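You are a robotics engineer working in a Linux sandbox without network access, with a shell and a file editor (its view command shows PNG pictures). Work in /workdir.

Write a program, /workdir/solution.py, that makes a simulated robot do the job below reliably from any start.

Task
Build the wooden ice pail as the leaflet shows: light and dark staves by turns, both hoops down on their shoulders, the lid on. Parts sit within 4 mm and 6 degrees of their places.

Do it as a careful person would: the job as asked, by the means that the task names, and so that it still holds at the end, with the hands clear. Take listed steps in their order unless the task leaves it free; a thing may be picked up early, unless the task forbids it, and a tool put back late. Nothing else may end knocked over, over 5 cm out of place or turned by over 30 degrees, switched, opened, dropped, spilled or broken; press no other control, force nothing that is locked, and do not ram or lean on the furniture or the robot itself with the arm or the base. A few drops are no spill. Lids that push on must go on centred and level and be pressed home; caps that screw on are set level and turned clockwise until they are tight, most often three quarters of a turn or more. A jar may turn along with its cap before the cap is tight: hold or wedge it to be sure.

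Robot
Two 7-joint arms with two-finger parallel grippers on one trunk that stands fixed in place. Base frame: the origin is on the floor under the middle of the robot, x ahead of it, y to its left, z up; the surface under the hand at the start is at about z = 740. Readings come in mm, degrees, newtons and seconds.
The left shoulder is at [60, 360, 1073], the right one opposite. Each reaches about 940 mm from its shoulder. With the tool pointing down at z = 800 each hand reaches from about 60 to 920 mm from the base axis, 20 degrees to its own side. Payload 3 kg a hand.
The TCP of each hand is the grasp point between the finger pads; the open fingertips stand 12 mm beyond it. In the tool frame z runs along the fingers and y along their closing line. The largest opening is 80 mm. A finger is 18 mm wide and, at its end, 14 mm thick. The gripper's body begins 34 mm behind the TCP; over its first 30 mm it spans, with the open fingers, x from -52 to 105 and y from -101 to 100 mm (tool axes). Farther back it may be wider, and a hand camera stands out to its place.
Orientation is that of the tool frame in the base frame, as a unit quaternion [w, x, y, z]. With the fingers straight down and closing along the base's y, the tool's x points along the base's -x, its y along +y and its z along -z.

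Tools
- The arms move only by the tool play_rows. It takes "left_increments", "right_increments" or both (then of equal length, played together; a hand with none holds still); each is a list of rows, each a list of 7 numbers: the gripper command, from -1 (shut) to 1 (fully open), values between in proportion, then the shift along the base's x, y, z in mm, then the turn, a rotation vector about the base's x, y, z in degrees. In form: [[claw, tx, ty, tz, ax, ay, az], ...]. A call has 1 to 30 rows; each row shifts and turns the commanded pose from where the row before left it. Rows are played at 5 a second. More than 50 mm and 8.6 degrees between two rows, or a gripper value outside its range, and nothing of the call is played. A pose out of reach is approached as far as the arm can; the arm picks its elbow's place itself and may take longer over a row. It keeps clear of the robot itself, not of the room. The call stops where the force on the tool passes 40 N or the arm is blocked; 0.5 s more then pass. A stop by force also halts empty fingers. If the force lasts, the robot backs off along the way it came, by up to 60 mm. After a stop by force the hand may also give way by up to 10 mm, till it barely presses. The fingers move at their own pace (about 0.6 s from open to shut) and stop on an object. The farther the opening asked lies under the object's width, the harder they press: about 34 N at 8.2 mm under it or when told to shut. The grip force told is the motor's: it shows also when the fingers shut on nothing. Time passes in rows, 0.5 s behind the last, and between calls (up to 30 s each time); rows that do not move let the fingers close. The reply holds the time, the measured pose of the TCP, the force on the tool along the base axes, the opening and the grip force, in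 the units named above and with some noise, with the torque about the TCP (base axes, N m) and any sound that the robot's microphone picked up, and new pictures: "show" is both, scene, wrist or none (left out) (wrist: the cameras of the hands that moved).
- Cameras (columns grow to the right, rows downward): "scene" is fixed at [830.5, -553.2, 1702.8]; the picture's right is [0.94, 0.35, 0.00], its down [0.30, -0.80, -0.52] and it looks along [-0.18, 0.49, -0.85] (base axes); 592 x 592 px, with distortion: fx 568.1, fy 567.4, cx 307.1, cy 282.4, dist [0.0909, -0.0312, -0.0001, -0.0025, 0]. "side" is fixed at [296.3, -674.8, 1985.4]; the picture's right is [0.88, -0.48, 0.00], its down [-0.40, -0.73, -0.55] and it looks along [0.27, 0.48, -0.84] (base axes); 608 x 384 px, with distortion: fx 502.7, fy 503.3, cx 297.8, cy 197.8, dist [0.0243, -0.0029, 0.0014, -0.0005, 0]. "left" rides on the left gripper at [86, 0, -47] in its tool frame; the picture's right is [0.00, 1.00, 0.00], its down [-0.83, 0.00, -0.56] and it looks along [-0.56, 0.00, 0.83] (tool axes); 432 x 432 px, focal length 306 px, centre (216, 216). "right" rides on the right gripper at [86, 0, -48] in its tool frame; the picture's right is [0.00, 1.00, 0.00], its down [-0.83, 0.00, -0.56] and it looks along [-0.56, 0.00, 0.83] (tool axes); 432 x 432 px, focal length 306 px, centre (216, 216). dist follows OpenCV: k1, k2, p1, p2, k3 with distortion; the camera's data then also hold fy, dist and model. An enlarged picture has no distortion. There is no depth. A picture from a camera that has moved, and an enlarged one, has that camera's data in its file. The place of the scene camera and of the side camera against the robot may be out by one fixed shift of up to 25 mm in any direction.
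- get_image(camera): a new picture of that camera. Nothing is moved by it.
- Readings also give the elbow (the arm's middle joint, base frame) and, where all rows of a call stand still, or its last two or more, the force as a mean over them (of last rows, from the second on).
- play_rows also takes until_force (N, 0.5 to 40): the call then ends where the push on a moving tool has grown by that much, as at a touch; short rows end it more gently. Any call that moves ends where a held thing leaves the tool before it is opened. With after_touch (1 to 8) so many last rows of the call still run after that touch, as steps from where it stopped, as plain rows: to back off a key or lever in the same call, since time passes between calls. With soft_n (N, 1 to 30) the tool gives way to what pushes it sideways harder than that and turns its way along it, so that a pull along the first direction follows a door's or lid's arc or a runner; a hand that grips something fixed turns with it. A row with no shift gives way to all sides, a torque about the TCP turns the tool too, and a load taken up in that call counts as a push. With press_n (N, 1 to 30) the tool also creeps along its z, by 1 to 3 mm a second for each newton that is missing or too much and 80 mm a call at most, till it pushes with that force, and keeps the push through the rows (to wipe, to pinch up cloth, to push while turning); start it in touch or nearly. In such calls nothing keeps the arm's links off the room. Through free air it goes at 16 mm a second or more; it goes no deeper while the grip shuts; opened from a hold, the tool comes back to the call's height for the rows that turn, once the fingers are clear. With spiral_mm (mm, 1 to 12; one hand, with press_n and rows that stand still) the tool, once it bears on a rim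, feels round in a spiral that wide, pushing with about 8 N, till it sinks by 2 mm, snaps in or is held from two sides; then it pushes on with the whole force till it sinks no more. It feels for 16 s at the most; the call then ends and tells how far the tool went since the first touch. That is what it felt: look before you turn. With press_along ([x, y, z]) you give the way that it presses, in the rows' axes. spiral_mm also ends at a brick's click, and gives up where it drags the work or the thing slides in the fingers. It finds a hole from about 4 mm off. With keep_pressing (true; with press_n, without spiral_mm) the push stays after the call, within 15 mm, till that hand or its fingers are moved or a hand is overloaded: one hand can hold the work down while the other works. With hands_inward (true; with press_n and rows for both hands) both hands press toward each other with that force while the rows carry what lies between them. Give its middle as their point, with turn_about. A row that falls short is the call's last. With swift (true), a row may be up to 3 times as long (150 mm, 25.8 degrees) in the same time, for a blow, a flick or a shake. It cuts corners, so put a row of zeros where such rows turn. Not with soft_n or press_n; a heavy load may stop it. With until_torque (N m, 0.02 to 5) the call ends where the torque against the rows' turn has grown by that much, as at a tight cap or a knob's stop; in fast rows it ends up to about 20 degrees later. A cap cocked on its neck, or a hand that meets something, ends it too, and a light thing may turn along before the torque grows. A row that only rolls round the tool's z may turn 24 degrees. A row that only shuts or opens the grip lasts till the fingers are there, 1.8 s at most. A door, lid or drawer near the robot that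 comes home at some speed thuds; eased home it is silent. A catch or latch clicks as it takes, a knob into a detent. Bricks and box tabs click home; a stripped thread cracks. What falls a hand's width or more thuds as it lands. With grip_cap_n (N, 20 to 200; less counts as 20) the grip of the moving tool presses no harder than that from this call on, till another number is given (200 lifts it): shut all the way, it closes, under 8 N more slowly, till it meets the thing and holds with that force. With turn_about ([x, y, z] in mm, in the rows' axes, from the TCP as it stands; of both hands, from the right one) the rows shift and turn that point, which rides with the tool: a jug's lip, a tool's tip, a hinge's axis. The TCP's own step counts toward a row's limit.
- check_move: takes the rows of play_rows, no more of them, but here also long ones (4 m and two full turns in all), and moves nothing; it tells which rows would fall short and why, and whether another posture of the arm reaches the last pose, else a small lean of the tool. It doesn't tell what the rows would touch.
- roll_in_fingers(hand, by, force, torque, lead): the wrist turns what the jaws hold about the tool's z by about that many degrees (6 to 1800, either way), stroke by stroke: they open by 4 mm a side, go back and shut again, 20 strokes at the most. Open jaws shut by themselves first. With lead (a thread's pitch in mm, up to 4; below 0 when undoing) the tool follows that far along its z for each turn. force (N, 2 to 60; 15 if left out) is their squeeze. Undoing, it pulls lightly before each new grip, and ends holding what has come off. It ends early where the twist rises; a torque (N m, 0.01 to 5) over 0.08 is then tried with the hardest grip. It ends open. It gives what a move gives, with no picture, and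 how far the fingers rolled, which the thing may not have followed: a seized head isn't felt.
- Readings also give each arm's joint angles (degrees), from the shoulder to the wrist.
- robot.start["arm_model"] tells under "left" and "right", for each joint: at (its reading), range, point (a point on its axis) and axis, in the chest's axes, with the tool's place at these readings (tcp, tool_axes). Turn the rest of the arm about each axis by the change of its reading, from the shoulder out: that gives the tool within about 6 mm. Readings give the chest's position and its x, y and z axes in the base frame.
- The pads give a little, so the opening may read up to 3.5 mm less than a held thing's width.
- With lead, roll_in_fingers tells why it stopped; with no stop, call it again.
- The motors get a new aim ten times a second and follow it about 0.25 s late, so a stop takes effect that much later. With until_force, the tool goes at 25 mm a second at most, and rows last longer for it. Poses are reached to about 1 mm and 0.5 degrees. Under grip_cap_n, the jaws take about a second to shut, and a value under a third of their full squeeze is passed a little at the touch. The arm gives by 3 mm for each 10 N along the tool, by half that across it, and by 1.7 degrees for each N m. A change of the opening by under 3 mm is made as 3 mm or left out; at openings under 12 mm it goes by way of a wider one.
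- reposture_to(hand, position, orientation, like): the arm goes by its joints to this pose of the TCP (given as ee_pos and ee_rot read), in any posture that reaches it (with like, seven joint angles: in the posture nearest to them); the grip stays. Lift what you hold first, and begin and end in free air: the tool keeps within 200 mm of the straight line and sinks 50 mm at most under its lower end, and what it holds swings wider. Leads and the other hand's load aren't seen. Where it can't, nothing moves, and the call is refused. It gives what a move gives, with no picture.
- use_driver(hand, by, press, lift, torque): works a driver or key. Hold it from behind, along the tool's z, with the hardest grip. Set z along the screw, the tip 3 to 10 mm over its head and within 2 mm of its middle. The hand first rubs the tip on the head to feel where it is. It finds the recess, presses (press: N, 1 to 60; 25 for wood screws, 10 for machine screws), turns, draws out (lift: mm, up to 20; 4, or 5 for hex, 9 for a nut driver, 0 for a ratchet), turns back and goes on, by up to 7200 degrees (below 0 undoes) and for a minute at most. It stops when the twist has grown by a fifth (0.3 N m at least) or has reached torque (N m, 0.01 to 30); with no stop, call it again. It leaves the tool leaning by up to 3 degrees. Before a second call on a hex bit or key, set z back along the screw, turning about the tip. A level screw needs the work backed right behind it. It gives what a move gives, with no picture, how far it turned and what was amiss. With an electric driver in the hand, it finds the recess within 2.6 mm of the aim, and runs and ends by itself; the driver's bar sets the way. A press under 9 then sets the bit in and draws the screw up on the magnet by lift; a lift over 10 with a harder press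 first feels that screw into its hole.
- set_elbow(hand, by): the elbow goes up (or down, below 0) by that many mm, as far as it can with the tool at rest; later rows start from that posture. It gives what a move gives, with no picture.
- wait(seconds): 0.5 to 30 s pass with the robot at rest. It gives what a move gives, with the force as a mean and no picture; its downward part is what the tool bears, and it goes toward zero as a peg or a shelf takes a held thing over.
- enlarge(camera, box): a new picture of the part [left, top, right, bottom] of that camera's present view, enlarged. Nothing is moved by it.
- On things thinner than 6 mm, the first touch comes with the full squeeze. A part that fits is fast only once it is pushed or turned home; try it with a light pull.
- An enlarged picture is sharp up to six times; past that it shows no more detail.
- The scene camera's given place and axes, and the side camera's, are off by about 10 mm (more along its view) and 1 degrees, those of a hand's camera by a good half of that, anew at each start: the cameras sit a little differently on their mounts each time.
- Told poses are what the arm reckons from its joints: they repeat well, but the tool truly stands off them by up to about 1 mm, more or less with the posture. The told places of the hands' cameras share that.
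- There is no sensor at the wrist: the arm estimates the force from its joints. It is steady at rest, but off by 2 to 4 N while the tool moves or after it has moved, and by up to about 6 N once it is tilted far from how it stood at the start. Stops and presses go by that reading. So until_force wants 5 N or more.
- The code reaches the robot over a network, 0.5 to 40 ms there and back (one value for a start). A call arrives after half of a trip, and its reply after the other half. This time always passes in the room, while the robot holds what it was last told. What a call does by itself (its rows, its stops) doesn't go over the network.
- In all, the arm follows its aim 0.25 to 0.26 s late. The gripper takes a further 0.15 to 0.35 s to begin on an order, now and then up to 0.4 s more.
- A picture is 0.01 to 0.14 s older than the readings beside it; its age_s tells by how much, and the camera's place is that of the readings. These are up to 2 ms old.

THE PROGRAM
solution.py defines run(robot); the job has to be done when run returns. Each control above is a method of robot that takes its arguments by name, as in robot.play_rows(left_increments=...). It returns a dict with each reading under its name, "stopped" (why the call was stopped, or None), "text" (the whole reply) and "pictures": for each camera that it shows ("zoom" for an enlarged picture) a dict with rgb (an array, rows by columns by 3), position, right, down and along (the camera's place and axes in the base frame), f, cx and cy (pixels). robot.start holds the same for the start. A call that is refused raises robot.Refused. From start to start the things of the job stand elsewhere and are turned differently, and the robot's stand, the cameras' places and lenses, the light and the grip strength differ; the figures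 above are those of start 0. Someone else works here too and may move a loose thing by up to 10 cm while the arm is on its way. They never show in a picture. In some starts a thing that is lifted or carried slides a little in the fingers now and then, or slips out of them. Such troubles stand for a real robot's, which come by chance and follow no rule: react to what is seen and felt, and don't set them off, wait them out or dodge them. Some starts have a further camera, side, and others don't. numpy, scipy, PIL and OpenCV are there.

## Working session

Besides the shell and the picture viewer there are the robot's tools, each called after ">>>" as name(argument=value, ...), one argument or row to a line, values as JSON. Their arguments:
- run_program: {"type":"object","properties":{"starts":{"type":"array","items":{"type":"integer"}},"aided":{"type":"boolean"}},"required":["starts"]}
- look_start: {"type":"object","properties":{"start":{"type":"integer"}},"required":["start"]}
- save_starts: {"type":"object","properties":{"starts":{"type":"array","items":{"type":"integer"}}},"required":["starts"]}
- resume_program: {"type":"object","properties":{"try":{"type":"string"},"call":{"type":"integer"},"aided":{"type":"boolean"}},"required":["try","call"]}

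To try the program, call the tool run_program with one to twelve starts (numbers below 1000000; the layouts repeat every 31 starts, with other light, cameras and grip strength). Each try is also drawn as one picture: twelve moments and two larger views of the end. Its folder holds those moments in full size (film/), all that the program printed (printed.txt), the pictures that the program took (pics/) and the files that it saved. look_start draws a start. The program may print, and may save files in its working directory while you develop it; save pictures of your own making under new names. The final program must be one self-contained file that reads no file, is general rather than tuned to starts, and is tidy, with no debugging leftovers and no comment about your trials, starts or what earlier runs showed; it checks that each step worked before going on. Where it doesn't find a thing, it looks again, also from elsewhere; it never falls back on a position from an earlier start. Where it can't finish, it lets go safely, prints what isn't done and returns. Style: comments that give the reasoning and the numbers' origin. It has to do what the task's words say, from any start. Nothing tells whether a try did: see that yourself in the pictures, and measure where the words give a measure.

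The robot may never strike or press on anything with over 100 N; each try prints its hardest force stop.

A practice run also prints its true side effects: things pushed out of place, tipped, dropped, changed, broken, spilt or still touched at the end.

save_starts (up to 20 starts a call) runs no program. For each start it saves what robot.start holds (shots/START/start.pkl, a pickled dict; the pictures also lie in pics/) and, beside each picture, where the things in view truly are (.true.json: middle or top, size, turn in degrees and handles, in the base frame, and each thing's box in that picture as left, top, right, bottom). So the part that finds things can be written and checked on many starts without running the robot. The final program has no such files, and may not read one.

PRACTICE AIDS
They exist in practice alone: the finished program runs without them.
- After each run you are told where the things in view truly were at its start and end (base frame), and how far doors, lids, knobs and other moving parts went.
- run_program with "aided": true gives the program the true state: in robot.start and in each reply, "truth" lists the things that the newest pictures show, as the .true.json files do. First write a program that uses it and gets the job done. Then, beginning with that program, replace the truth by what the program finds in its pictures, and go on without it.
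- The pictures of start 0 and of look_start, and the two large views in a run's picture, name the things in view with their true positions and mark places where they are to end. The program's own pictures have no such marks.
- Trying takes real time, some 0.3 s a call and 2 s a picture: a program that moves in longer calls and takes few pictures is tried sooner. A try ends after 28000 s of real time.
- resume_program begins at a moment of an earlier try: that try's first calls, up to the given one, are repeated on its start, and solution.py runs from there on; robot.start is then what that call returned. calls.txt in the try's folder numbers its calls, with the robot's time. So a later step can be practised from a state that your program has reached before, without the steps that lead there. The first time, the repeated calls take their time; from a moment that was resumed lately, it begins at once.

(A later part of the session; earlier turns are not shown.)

```bash
cd /workdir; cat src/60_bench.py
```

```text
# ------------------------------------------------------ seeing the work place

PARKED_JOINTS = (-22, -30, 21, 150, 43, 45, -70)       # elbow up and in, the same for both arms
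HEADROOM = 14.0
TABLE_HALF = (220, 520)     # the board and 60 to 120 mm round it


class Bench:
    """Both arms, and what is known of the things in front of them."""

    def __init__(self, robot):
        self.arms = [Arm(robot, 'left'), Arm(robot, 'right')]
        self.board, self.foot, self.parts = None, None, []

    def other(self, arm):
        return self.arms[arm is self.arms[0]]

    def things(self):
        return [t for t in [self.board, self.foot] + self.parts if t]

    def pail(self):
        return [self.foot] + [p for p in self.parts if p.seat is not None]

    def is_on_pail(self, part):
        """Whether a part is somewhere on or in the pail, be it in its place or not."""
        return norm((part.middle() - self.foot.middle())[:2]) < 72

    def cloud(self, things):
        return np.vstack([apply(t.pose(), t.shape.cloud) for t in things] + [np.zeros((0, 3))])

    # ---- moving about

    def safe_height(self, arm, T):
        """The TCP's height at which the hand and its load pass over everything."""
        held = [p for p in self.parts if any(a.held is p for a in self.arms)]
        # Before the survey, nothing is taller than a stave.
        top = max(BOARD_Z + STAVE_HEIGHT, *self.cloud([t for t in self.things() if t not in held])[:, 2], 0)
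        lowest = (corners_of(hand_boxes(80)) @ T[2, :3]).min()
        if arm.held and arm.held.lost:      # it may hang any way
            lowest = min(lowest, -norm(apply(arm.held.node.T, arm.held.shape.cloud), axis=1).max())
        elif arm.held:
            lowest = min(lowest, -hang(arm.held, T[:3, :3], inv(arm.held.node.T)))
        return top + HEADROOM - lowest

    def clear(self, arm, T, extra=0.0):
        """A tool pose, raised clear of everything and by extra more."""
        return raised(T, max(0.0, self.safe_height(arm, T) + extra - T[2, 3]))

    def swing(self, arm, T):
        """Takes a hand to a pose by the joints, and into the arm's natural posture: left to
        itself, the elbow wanders outwards as the wrist turns."""
        high, over = (self.clear(arm, U, 50) for U in (arm.aim, T))     # such a move may sink 50 mm on its way
        arm.move(self.clear(arm, arm.aim), arm.within_reach(high))
        if not arm.reposture(arm.within_reach(over), PARKED_JOINTS):
            arm.move(*arm.route(arm.aim, arm.within_reach(over), high[2, 3]))
        if norm(T[:3, 3] - arm.aim[:3, 3]) > 2:
            arm.move(raised(over, -min(50.0, over[2, 3] - T[2, 3])), T)

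    def travel(self, arm, T):
        """Takes a hand to a pose over the tops of all things."""
        self.make_way(arm)
        if norm(T[:2, 3] - arm.aim[:2, 3]) < 6 and norm(to_vector(inv(T) @ arm.aim)[3:]) < 3:
            arm.move(T)
        elif min(lean(T), lean(arm.aim)) < 147:     # it is with the tool far off the vertical that the elbow strays
            self.swing(arm, T)
        else:
            arm.move(*arm.route(arm.aim, T, max(self.safe_height(arm, arm.aim), self.safe_height(arm, T))))

    def park(self, arm):
        """Draws a hand back out of the other one's way, with its camera on the pail."""
        middle = self.foot.pose()[1, 3] if self.foot else 0.0
        T = pose((500, np.clip(middle, -90, 90) - 330 * arm.side, 1090), tool_axes(40 * arm.side, 28))
        if norm(T[:3, 3] - arm.aim[:3, 3]) > 45 or norm(to_vector(inv(T) @ arm.aim)[3:]) > 5:
            self.swing(arm, T)
        if not arm.held:
            arm.jaws(80)        # wide open, the fingers are out of the picture's middle

    def make_way(self, arm):
        self.park(self.other(arm))

    def view_from(self, arm, point, distance, yaw, tilt, points=None, margin=10.0):
        """A picture of a point; yaw counts from the arm's own heading."""
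        T = arm.camera_pose(point, distance, heading(point - arm.shoulder) + yaw, tilt)
        self.travel(arm, arm.within_reach(self.clear(arm, T)))
        arm.settle()
        return arm.picture(points, margin)

    def overview(self, aside=0.0):
        """Two pictures from each hand, which together show the board and the table round it."""
        views = []
        for arm in self.arms:
            for x, y, z, tilt in ((560, 230, 1080, 0), (724, 250, 1056, -20)):
                self.travel(arm, arm.within_reach(pose((x, (aside - y) * arm.side, z), tool_axes(0, tilt))))
                arm.settle()
                views.append(arm.picture())
        return views

    # ---- finding things

    def try_poses(self, views, thing, poses, doubt):
        """Fits a thing from each pose, and leaves it at the fit that the pictures support best."""
        others = [t for t in self.things() if t is not thing]
        best = (0.0, thing.pose())
        for T in poses:
            thing.put(T, doubt)
            best = max(best, (support(fit([(v, thing) for v in views], [thing.node], others)), thing.pose()),
                       key=lambda entry: entry[0])
        thing.put(best[1], doubt)
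        return best[0]

    def calibrate(self):
        """Finds how the cameras really sit on the hands, from views of the foot from all round.
        The board's height is known, and that fixes what turning the hand can't."""
        foot, views, matches = self.foot, [], []
        for arm in self.arms:
            for distance, yaw, tilt in ((270, -65, 10), (330, 0, 0), (290, 0, 22), (270, 65, 10)):
                views.append(self.view_from(arm, foot.middle(), distance, yaw, tilt, self.cloud([foot]), 25))
        for view in views:
            # Each picture is first fitted by itself, since its camera may be 10 mm off.
            T = search([view], foot.shape, [foot.pose() @ turned('z', a) for a in span(8, 4)], (27, 27), 3)[0]
            alone = Thing('foot', foot.shape, Node(T, (10, 10, 10, 1, 1, 5)))
            found = fit([(view, alone)], [alone.node])
            if support(found) > SURE:
                found[0].thing = foot
                matches += found
        views = [m.view for m in matches]
        if any(sum(v.mount is arm.mount for v in views) < 3 for arm in self.arms):
            return False
        foot.node.believe(STANDING)
        nodes = [foot.node] + [arm.mount for arm in self.arms] + [v.tool for v in views]
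        adjust(matches, nodes, 100, 5)
        fit([(v, foot) for v in views], nodes, schedule=NARROW)
        # Had the foot been moved between the pictures, the fit would have to shift the hands.
        if max(norm(v.tool.T[:3, 3] - v.told[:3, 3]) for v in views) < 3:
            return True
        for arm in self.arms:
            arm.mount.T = arm.mount.prior.copy()
        return False

    def find_foot(self, views):
        foot = Part('foot', 'foot', np.eye(4))
        poses = [pose((760, 0, BOARD_Z), rot('z', a)) for a in np.arange(0, 45, 7.5)]
        scores = []
        for T in search(views, foot.shape, poses, (190, 255), 8, count=4):
            # The cameras aren't calibrated yet, so each picture gets a fit of its own.
            each = [Thing('foot', foot.shape, Node(T, (10, 10, 10, 1, 1, 5))) for _ in views]
            scores.append((support(fit(list(zip(views, each)), [t.node for t in each])), T))
        score, T = max(scores, key=lambda entry: entry[0])
        # The foot looks the same every 45 degrees; slot 0 is the one nearest to 15 degrees left of ahead.
        foot.put(pose(T[:3, 3], rot('z', 15 + wrap(heading(T[:3, 0]) - 15, 45))), STANDING)
        return foot if score > SURE else None

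    def find_board(self, views):
        board = Part('board', 'board', np.eye(4))
        poses = [pose((760, 0, BOARD_Z), rot('z', a)) for a in span(7, 1)]
        poses = search(views, board.shape, poses, (128, 190), 6, count=3)
        return board if self.try_poses(views, board, poses, STANDING) > SURE - 0.1 else None

    def find(self, part, views, centre, half):
        """Searches an area of the table for a part that stands upright; True if it is surely found."""
        kind, others = part.kind, [t for t in self.things() if t is not part]
        poses = spun(kind, standing(kind, centre), np.arange(0, 360, 12) if kind == 'stave' else np.arange(0, 45, 7.5))
        poses = search(views, part.shape, poses, half, 6, count=12)
        # No part stands where another one does.
        poses = [T for T in poses if all(norm((apply(T, part.shape.middle) - t.middle())[:2]) > 25
                                         for t in others if t is not self.board)][:4]
        return self.try_poses(views, part, [U for T in poses for U in lookalikes(kind, T)], LOOSE) > SURE

    def name_staves(self, staves, views):
        """Deals the names of some staves out among them by how bright they look."""
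        def shade(stave):
            # Each picture is exposed by itself, so a stave is compared with the board in the same one.
            pairs = [(v.colour(stave, self.things()), v.colour(self.board, self.things())) for v in views]
            return np.mean([a[1] / b[1] for a, b in pairs if a is not None and b is not None] or 1.0)

        for stave, name in zip(sorted(staves, key=shade), sorted(stave.name for stave in staves)):
            stave.name = name

    def find_staves(self, views):
        """The staves start in the board's holders."""
        staves = [Part(name, 'stave', self.board.pose() @ pose(holder + (6.5, 0, 0), rot('z', 180)))
                  for name, holder in zip(4 * ['light stave', 'dark stave'], HOLDERS)]
        self.parts += staves
        for stave in staves:
            if self.try_poses(views, stave, [stave.pose()], STANDING) < SURE:
                if not self.find(stave, views, stave.middle(), (130, 130)):
                    return False
        self.name_staves(staves, views)
        return True

    def find_rest(self, views):
        for kind in ('liner', 'lid', 'drain plate', 'brass hoop', 'black hoop'):
            part = Part(kind, kind, np.eye(4))
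            if not self.find(part, views, self.board.pose()[:3, 3], TABLE_HALF):
                return False
            self.parts.append(part)
        return True

    def survey(self):
        """Finds everything, looking again from other places if something is missed."""
        calibrated = False
        for aside in (0, 70, -50, 120):
            self.board, self.parts = None, []
            views = self.overview(aside)
            self.foot = self.find_foot(views)
            calibrated = calibrated or (self.foot and self.calibrate())
            if self.foot and calibrated:
                self.board = self.find_board(views)
                if self.board and self.find_staves(views) and self.find_rest(views):
                    return
        raise Setback('the parts were not all found')

    def poses_on_pail(self, part, views):
        """The likeliest poses for a part that has dropped onto the pail, into its place or askew above it."""
        others = [t for t in self.things() if t is not part]
        turns = [0] if is_round(part.kind) else np.arange(0, 360 if part.kind == 'stave' else 180, 45)
        poses = [self.foot.pose() @ seat @ from_vector((0, 0, 0, *tilt, 0))
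                 for seat in seats(part.kind, turns) for tilt in grid(span(10, 10), span(10, 10))]
        best = scan(views, part.shape, poses, grid(span(9, 3), span(9, 3), np.arange(0, 110, 3)), 3, others, 3)
        if part.kind.endswith('hoop'):      # it may also hang over some of the staves, at any slant
            top = apply(self.foot.pose(), PAIL_TOP * UP)
            shifts = grid(span(36, 6), span(36, 6), np.arange(-54, 13, 6))
            best += scan(views, part.shape, attitudes(part.kind, top), shifts, 6, others, 4)
        return best

    def find_again(self, part, views):
        """Looks for a part that may lie anyhow and on anything: near where it was, then all over the table."""
        others, before = [t for t in self.things() if t is not part], part.pose()
        for view in views:
            view.overlook(others)
        poses = self.poses_on_pail(part, views)
        for centre, half in ((part.middle(), (130, 130)), (self.board.pose()[:3, 3], TABLE_HALF)):
            poses += search(views, part.shape, list(attitudes(part.kind, centre)), half, 6, (), 8, Ground(others))
            score = self.try_poses(views, part, [U for T in poses for U in lookalikes(part.kind, T)], ANYHOW)
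            poses = [part.pose()]
            if score > SURE + 0.08:
                break
        for view in views:
            view.overlook([])
        part.lost = score < SURE
        part.put(before if part.lost else part.pose(), LOOSE)

    def off_the_pail(self, views):
        """The parts that should show well in their places on the pail, but don't; each with its likeliest pose."""
        matches, off = pair_up(list(itertools.product(views, self.pail()[1:])), self.things(), 2, 1), {}
        for part in self.pail()[1:]:
            if sum(m.share.sum() for m in matches if m.thing is part) > 25:
                seat = part.pose()
                if part.kind == 'stave':
                    # Its neighbours' edges pass for its own, so poses that lean out of the groove are tried too.
                    rivals = [seat @ from_vector((0, 0, 0.4 * tip, 0, tip, 0)) for tip in range(4, 25, 4)]
                    self.refit(views, part, rivals, PLACED, 0.12)
                if support(matches, part) < 0.25 or misfit(part.kind, seat, part.pose())[1] > 6:
                    off[part] = part.pose()
                part.put(part.seat, SEATED, self.foot.node)
        return off

    def look_round(self):
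        """Looks over the whole table again for whatever is no longer where it was; returns what it doesn't find."""
        for aside in (0, 70, -50):
            views = self.overview(aside)
            for arm in self.arms:
                self.park(arm)
                arm.settle()
                views.append(arm.picture())
            missing = [self.foot]
            if self.see_pail(views, 130):
                for part, T in self.off_the_pail(views).items():
                    part.seat, part.lost = None, lean(T) < 6
                    part.put(T, LOOSE)
                loose = [p for p in self.parts if p.seat is None]
                moved = [p for p in loose if p.lost or self.refit(views, p, [], LOOSE) < SURE]
                for part in sorted(moved, key=lambda p: p.lost):        # first those that may only have been nudged
                    self.find_again(part, views)
                missing = [p for p in moved if p.lost]
            if not missing:
                # Edges alone don't tell a light stave from a dark one.
                self.name_staves([p for p in loose if p.kind == 'stave'], views)
                break
        return missing

    # ---- looking closely

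    def refit(self, views, part, rivals, doubt, margin=0.06):
        """Fits a part from where it is believed to be and from rival poses (base frame).  A rival
        has to be better by a margin.  Returns the support of the fit that is kept."""
        node, others = part.node, [t for t in self.things() if t is not part]
        back = inv(node.parent.world()) if node.parent else np.eye(4)
        believed, fits = node.T.copy(), []
        for k, T in enumerate([believed] + [back @ T for T in rivals]):
            if all(max(misfit(part.kind, T, U)) > 1.5 for _, _, U in fits):
                node.believe(doubt, T)
                score = support(fit([(v, part) for v in views], [node], others))
                fits.append((score - margin * (k > 0), score, node.T.copy()))
        _, score, T = max(fits, key=lambda entry: entry[0])
        if is_round(part.kind):         # its turn about its axis can't be seen, and is kept
            T = T @ turned('z', heading((inv(T) @ believed)[:3, 0]))
        node.believe(doubt, T if score > SURE else believed)
        return score

    def look_at(self, arm, part, views):
        """Adds a picture to the views of a part at rest, and measures it; False if it isn't there."""
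        arm.settle()
        views.append(arm.picture(self.cloud([part]), 18))
        others = [t for t in self.things() if t is not part]
        rivals = search(views, part.shape, spun(part.kind, part.pose(), span(12, 3)), (16, 16), 2, others)
        if has_fallen(part.pose()):
            rivals += lookalikes(part.kind, rivals[0])
        if self.refit(views, part, rivals, LOOSE if lean(part.pose()) > 3 else KNOWN) < SURE:
            return False
        return support(pair_up([(views[-1], part)], others, 2, 1)) > SURE - 0.08

    def see_held(self, arm, views):
        """Measures how the held part sits in the fingers; False if it can't be made out."""
        part = arm.held
        part.node.T = from_vector(to_vector(part.node.T @ arm.grip.T) * (1, 0, 1, 0, 1, 0)) @ inv(arm.grip.T)
        shifts = grid(span(9, 1.5), [0], span(12, 1.5)) @ arm.at[:3, :3].T
        poses = [arm.at @ turned('y', turn) @ part.node.T for turn in span(30, 1.5)]
        rivals = scan(views, part.shape, poses, shifts, 1.5, [t for t in self.things() if t is not part], 2)
        part.lost = self.refit(views, part, rivals, PADS) < SURE
        return not part.lost

    def see_pail(self, views, reach=20.0):
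        """Measures where the pail stands, up to reach from where it did; False if it can't be made out."""
        pail, node = self.pail(), self.foot.node
        believed = node.T.copy()

        def fit_from(T):
            node.believe(STANDING, pose((*T[:2, 3], BOARD_Z), rot('z', heading(T[:3, 0]))))
            for part in pail[1:]:
                part.put(part.seat, SEATED, node)
            score = support(fit(list(itertools.product(views, pail)), [p.node for p in pail], self.things()))
            return score, [p.node.T.copy() for p in pail]

        best = fit_from(believed)
        step, turn, count = (2, 12, 1) if reach <= 20 else (5, 21, 3)
        for T in search(views, joined(pail), [believed @ turned('z', a) for a in span(turn, 3)], (reach, reach), step,
                        [t for t in self.things() if t not in pail], count):
            if max(misfit('foot', T, best[1][0])) > 3:
                rival = fit_from(T)
                best = rival if rival[0] > best[0] + 0.04 else best
        for part, T in zip(pail, best[1]):
            part.node.T = T
        if best[0] < SURE - 0.08:
            node.T = believed
        return best[0] >= SURE - 0.08

    def from_other(self, arm, points):
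        """A picture from the parked hand while arm works."""
        view = self.other(arm).picture(points, 10)
        view.hands.append(Thing('hand', hand_shape(hand_boxes(arm.width())), arm.node))
        return view

    def watch(self, arm, points):
        """As from_other, but the two arms' reckonings differ by a millimetre or two, so the
        pail is used to line the picture up; None if that fails."""
        view = self.from_other(arm, points)
        pail, camera = self.pail(), view.camera()
        shifts = grid(span(6, 1), span(6, 1), [0]) @ camera[:3, :3].T
        T = scan([view], joined(pail), [self.foot.pose()], shifts, 1.0, [t for t in self.things() if t not in pail])[0]
        view.tool.believe((1.5, 1.5, 1.5, 0.15, 0.15, 0.15), self.foot.pose() @ inv(T) @ view.told)
        matches = fit([(view, p) for p in pail], [view.tool], self.things(), NARROW)
        return view if support(matches) > SURE - 0.08 else None
```

```bash
cd /workdir; cat src/65_plan.py
```

```text
# --------------------------------------------------- choosing how to do it

ORDER = ('light stave', 'dark stave', 'black hoop', 'brass hoop', 'liner', 'drain plate', 'lid')
# place: the part's pose to be, in the foot's frame; blockers: loose parts in the hand's way.
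Plan = namedtuple('Plan', 'part arm grip place blockers')
# Costs are in about the worth of one degree of tilt at a hoop's lug.
BLOCKER_COST = 45.0


class Planner(Bench):
    drawn = False               # whether the pail has been drawn to a better place

    def to_do(self):
        """The parts that aren't on the pail, in the leaflet's order; of staves a toppled one first, then the nearest."""
        def turn(part):
            held = any(arm.held is part for arm in self.arms)
            return ORDER.index(part.name), not held, not has_fallen(part.pose()), norm(part.middle() - self.foot.middle())

        return sorted((p for p in self.parts if p.seat is None), key=turn)

    def free_seats(self, part):
        """The places that the leaflet leaves for a part."""
        taken = defaultdict(list)
        for p in self.pail()[1:]:
            taken[p.name].append(heading(p.seat[:3, 0]))
        if part.kind == 'stave':
            turns = 90 * np.arange(4) + (45 if part.name == 'dark stave' else 0)
            turns = [t for t in turns if all(abs(wrap(t - u)) > 1 for u in taken[part.name])]
        elif part.kind.endswith('hoop'):        # lugs over light staves, and over each other
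            others = taken['black hoop'] + taken['brass hoop']
            turns = others[0] + np.array([0, 180]) if others else (0, 90, 180, 270)
        else:
            turns = np.arange(0, 360, 30)
        return seats(part.kind, turns)

    def free_spots(self, part, keep_clear):
        """Places where a part can stand, away from other things and from some points."""
        radius = norm(part.shape.cloud[:, :2] - part.shape.middle[:2], axis=1).max()

        def room_at(points, things):
            things = [t for t in things if t is not part]
            # The middles count too, so that nothing is stood inside a hoop.
            taken = np.vstack([self.cloud(things), keep_clear] + [t.middle() for t in things])
            return KDTree(taken[:, :2]).query(points[:, :2])[0] - radius

        # A part may jut out over the board's ends, as the hoops do at first.
        points = apply(self.board.pose(), grid(*[span(half, 10) for half in BOARD_HALF - (radius + 5, 35)], [0]))
        room = room_at(points, self.things())
        if is_round(part.kind):         # these also stand well on the two rails of an empty holder
            tops = apply(self.board.pose(), HOLDERS + RAIL_HEIGHT * UP)
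            points, room = np.vstack([points, tops]), np.r_[room, np.minimum(room_at(tops, self.things()[1:]), 20)]
        # More than 45 mm of room is of no use; then the shorter way counts.
        worth = np.minimum(room, 45) - 0.05 * norm(points - part.middle(), axis=1)
        spots = []
        for k in np.argsort(-worth):
            if (room[k] > 8 and len(spots) < (30 if part.kind == 'stave' else 12)
                    and all(norm(points[k] - p) > 45 for p in spots)):
                spots.append(points[k])
        return self.places_at(part, spots)

    def places_at(self, part, spots):
        turns = np.arange(0, 360, 60 if is_round(part.kind) else 30)
        return [inv(self.foot.pose()) @ pose(p, rot('z', a)) @ pose(part.shape.middle * (-1, -1, 0))
                for p in spots for a in turns]

    def handy(self, part, places):
        """Those of the places from which one arm can bring a part on to a free seat."""
        foot, pail, seats = self.foot.pose(), self.pail(), self.free_seats(part)

        def reaches(arm, grip, place):
            return self.strain(arm, foot @ place @ grip.T, BOARD_Z + 2 * PAIL_TOP) < 20

        def fits(grip, seat):
            gaps = self.gaps(part, foot @ seat, grip, grip.leaving)
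            return min(gaps[p] for p in pail) >= 1

        ways = [(arm, grip) for arm, grip in itertools.product(self.arms, grips(part.kind))
                if any(reaches(arm, grip, seat) and fits(grip, seat) for seat in seats)]
        return [place for place in places if any(reaches(arm, grip, place) for arm, grip in ways)]

    def plan_aside(self, part, keep_clear, blocker_cost=np.inf):
        """The way to stand a part on a free spot, or None."""
        spots, ways = self.free_spots(part, keep_clear), [*grips(part.kind), *spare_grips(part.kind)]
        # The middle of the foot, which both arms reach, is free for the stave whose turn it is.
        middle = [self.foot.pose()[:3, 3] + FOOT_TOP * UP] if part.kind == 'stave' and part is self.to_do()[0] else []
        plans = (self.plan(part, ways, places, blocker_cost)
                 for places in (self.handy(part, spots), self.places_at(part, middle), spots) if places)
        return next(filter(None, plans), None)

    def gaps(self, part, rest, grip, opening):
        """The hand's clearance from each thing on its way down to a part at a pose, and as it shuts there."""
        T = rest @ grip.T
        hand = np.vstack([hand_boxes(opening), [[(-9.5, -opening / 2, -7), (9.5, opening / 2, 12)]]])
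        gaps = {part: box_gap(BODY_BOXES, apply(inv(grip.T), part.shape.cloud))}
        for thing in self.things():
            if thing is not part:
                points = self.cloud([thing])
                points = points[norm(points[:, :2] - T[:2, 3], axis=1) < 170 + 1.5 * (180 - lean(T))]
                gaps[thing] = min(box_gap(hand, apply(inv(backed(T, rise, grip.axial)), points))
                                  for rise in (0, 12, 28, 50, 80))
        return gaps

    def walled_in(self, T):
        """Whether the hand's body would meet the board, the leaflet or the wall."""
        x, y, z = apply(inv(self.board.pose()) @ T, BODY_OUTLINE).T
        # The leaflet leans back at about 45 degrees from 200 mm behind the board's middle,
        # and there is a wall beyond the table's end, some 200 mm to the left of the board.
        return min(z.min(), 0.7 * (z - x + 200).min(), BOARD_HALF[1] + 175 - y.max()) < 4

    def strain(self, arm, T, height):
        """How near its limits the arm is at T and straight above it; infinite if beyond them."""
        stretch = max(arm.stretch(T), arm.stretch(raised(T, height - T[2, 3])))
        room = arm.roll_room(T) if stretch < STRETCH_LIMIT + 6 and not self.walled_in(T) else -1
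        return np.inf if room < 0 else 0.6 * max(0.0, stretch - 680) + 0.5 * max(0.0, 40 - room)

    def rescue_grips(self, part):
        """The ways to take a toppled part such that this hand or, after it, the other one can stand it up."""
        rest, ground = part.pose(), Ground([self.board] + self.pail())
        for grip in cross_grips(part.kind, span(135, 15)):
            T = rest @ grip.T
            sweep = grip.width / 2 + np.array([-1, 12, 25])     # of the fingertips as they shut
            tips = apply(T, grid((-9, 9), np.r_[-sweep, sweep], [12]))
            rise = max(0.0, (ground.under(tips) - tips[:, 2]).max() + 1.2)
            # Pads that end up to 4 mm above a stave's edges still hold it by its bevels.
            if lean(T) > 130 and tips[:, 2].min() + rise < apply(T, (0, 0, 2.5))[2] + 4:
                grip = grip._replace(T=inv(rest) @ raised(T, rise))
                last = second_grip(part.kind, grip) if swing_of(grip) > 46 else grip._replace(dislike=0.3 * swing_of(grip))
                if last and box_gap(BODY_BOXES, apply(inv(grip.T), part.shape.cloud)) > 4:
                    yield grip._replace(dislike=last.dislike + 0.5 * (180 - lean(T)) + 0.5 * rise)

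    def plan(self, part, ways, places, blocker_cost=np.inf):
        """Of the grips and places, the pair that leaves the most reach and room; or None.  Each check
        adds to a pair's cost, and is made only when that pair is the cheapest so far."""
        rest, foot = part.pose(), self.foot.pose()
        loose = [p for p in self.parts if p.seat is None and p is not part]
        top = self.cloud([t for t in self.things() if t is not part])[:, 2].max() + HEADROOM
        queue, count = [], itertools.count()

        def defer(cost, check, *arguments):
            if cost < np.inf:
                heapq.heappush(queue, (cost, next(count), check, arguments))

        def crowding(*clearances):
            gaps = {t: min(c[t] for c in clearances) for t in clearances[0]}
            blockers = [p for p in loose if gaps[p] < 3]
            least = min(gap for t, gap in gaps.items() if t not in blockers)
            return (np.inf if least < 1 else 2.0 * max(0.0, 6 - least)) + sum(blocker_cost for _ in blockers), blockers

        def room_to_take(cost, arm, grip, height):
            gaps = self.gaps(part, rest, grip, grip.coming)
            defer(cost + crowding(gaps)[0], reach_to_put, arm, grip, height, gaps)

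        def reach_to_put(cost, arm, grip, height, gaps):
            yaw = arm.angles(rest @ grip.T)[0]
            for place in places:
                put = foot @ place @ grip.T
                extra = self.strain(arm, put, height)
                if extra < np.inf:
                    extra += 0.02 * abs(arm.angles(put)[0] - yaw)
                    if part.kind == 'black hoop':       # the leaflet has the lugs left and right
                        extra += 15 * abs(place[0, 0])
                    defer(cost + extra, room_to_put, arm, grip, height, gaps, place)

        def room_to_put(cost, arm, grip, height, gaps, place):
            both, blockers = crowding(gaps, self.gaps(part, foot @ place, grip, grip.leaving))
            defer(cost - crowding(gaps)[0] + both, robot_agrees, Plan(part, arm, grip, place, blockers), height)

        def robot_agrees(_, plan, height):
            arm, pick, put = plan.arm, rest @ plan.grip.T, foot @ plan.place @ plan.grip.T
            self.make_way(arm)
            return plan if arm.can_follow(arm.route(arm.aim, pick, height) + arm.route(pick, put, height)) else None

        held = [(arm, arm.grip._replace(T=inv(part.node.T))) for arm in self.arms if arm.held is part]
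        for arm, grip in held or itertools.product(self.arms, ways):
            pick, height = rest @ grip.T, top + hang(part, grip.T[:3, :3], grip.T)
            cost = grip.dislike + (self.strain(arm, pick, height) if lean(pick) > 100 else np.inf)
            cost += 0.1 * max(0.0, arm.side * (rest[1, 3] - foot[1, 3]))        # into the other arm's half
            # What has failed twice is tried another way, if there is one.
            cost += 10 * sum(norm(to_vector(inv(pick) @ T)) < 10 for T in part.tried[1:])
            defer(cost, room_to_take, arm, grip, height)
        while queue:
            cost, _, check, arguments = heapq.heappop(queue)
            plan = check(cost, *arguments)
            if plan:
                return plan
        return None

    def hand_room(self, plan):
        """Points of the space that the hand needs for a plan, as high up as a loose part may reach."""
        hand = hand_shape(hand_boxes(plan.grip.coming)).cloud
        points = np.vstack([apply(T @ plan.grip.T, hand) for T in (plan.part.pose(), self.foot.pose() @ plan.place)])
        return points[points[:, 2] < BOARD_Z + STAVE_HEIGHT + 10]

    def handle_seat(self):
        """The place of the light stave nearest to the robot, by which the pail is drawn."""
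        return min(seats('stave', 90 * np.arange(4)), key=lambda seat: (self.foot.pose() @ seat)[0, 3])

    def work_place(self):
        """How the pail should be slid for all free slots to be in reach: (its poses on the way, points
        of the lane, parts that stand in the lane); None if it stands well enough as it is."""
        foot, needs = self.foot.pose(), []
        for stave in {p.name: p for p in self.parts if p.kind == 'stave' and p.seat is None}.values():
            arm = self.arms[stave.name == 'dark stave']         # each kind stands on its own side
            tools = np.array([[seat @ grip.T for grip in grips('stave') if grip.dislike < 6]
                              for seat in self.free_seats(stave)])
            needs.append((arm, np.array([tools, raised(tools, STAVE_HEIGHT + 20)])))

        def stretch(T):
            return max(arm.stretch(T @ tools).max(0).min(1).max() for arm, tools in needs)

        if stretch(foot) < (STRETCH_LIMIT if self.drawn else 700):
            return None
        # The foot drags with 3 to 4 N.  Pulled along its face, the stave would swivel in the fingers,
        # so the foot is turned till the stave faces the way to go, drawn, and turned again.
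        options, outwards = [], self.handle_seat()[:3, 0]
        for first, length, total in grid(span(60, 5), np.arange(0, 201, 8), span(30, 5)):
            A = foot @ turned('z', first)
            B = A @ pose(length * outwards)
            C = B @ turned('z', total - first)
            options.append((max(stretch(C), 682.0) + 0.04 * length + 0.06 * (abs(first) + abs(total - first)), [A, B, C]))
        trees = {t: KDTree(self.cloud([t])[:, :2]) for t in self.things() if t not in self.pail()}
        best = (stretch(foot) - 6, None)        # a smaller gain isn't worth the handling
        for cost, way in sorted(options, key=lambda option: option[0]):
            if cost >= best[0]:
                break
            line = np.linspace(foot[:3, 3], way[-1][:3, 3], 12)
            # The foot's corners reach out 75 mm, and a finger on a stave 87 mm.
            blockers = [t for t, tree in trees.items()
                        if tree.query(line[:, :2])[0].min() < (80 if t is self.board else 92)]
            cost += sum(np.inf if t.kind in ('board', 'stave') else 12.0 for t in blockers)
            if cost < best[0]:
                best = (cost, (way, np.vstack([p + circle(92, 0) for p in line]), blockers))
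        return best[1]
```

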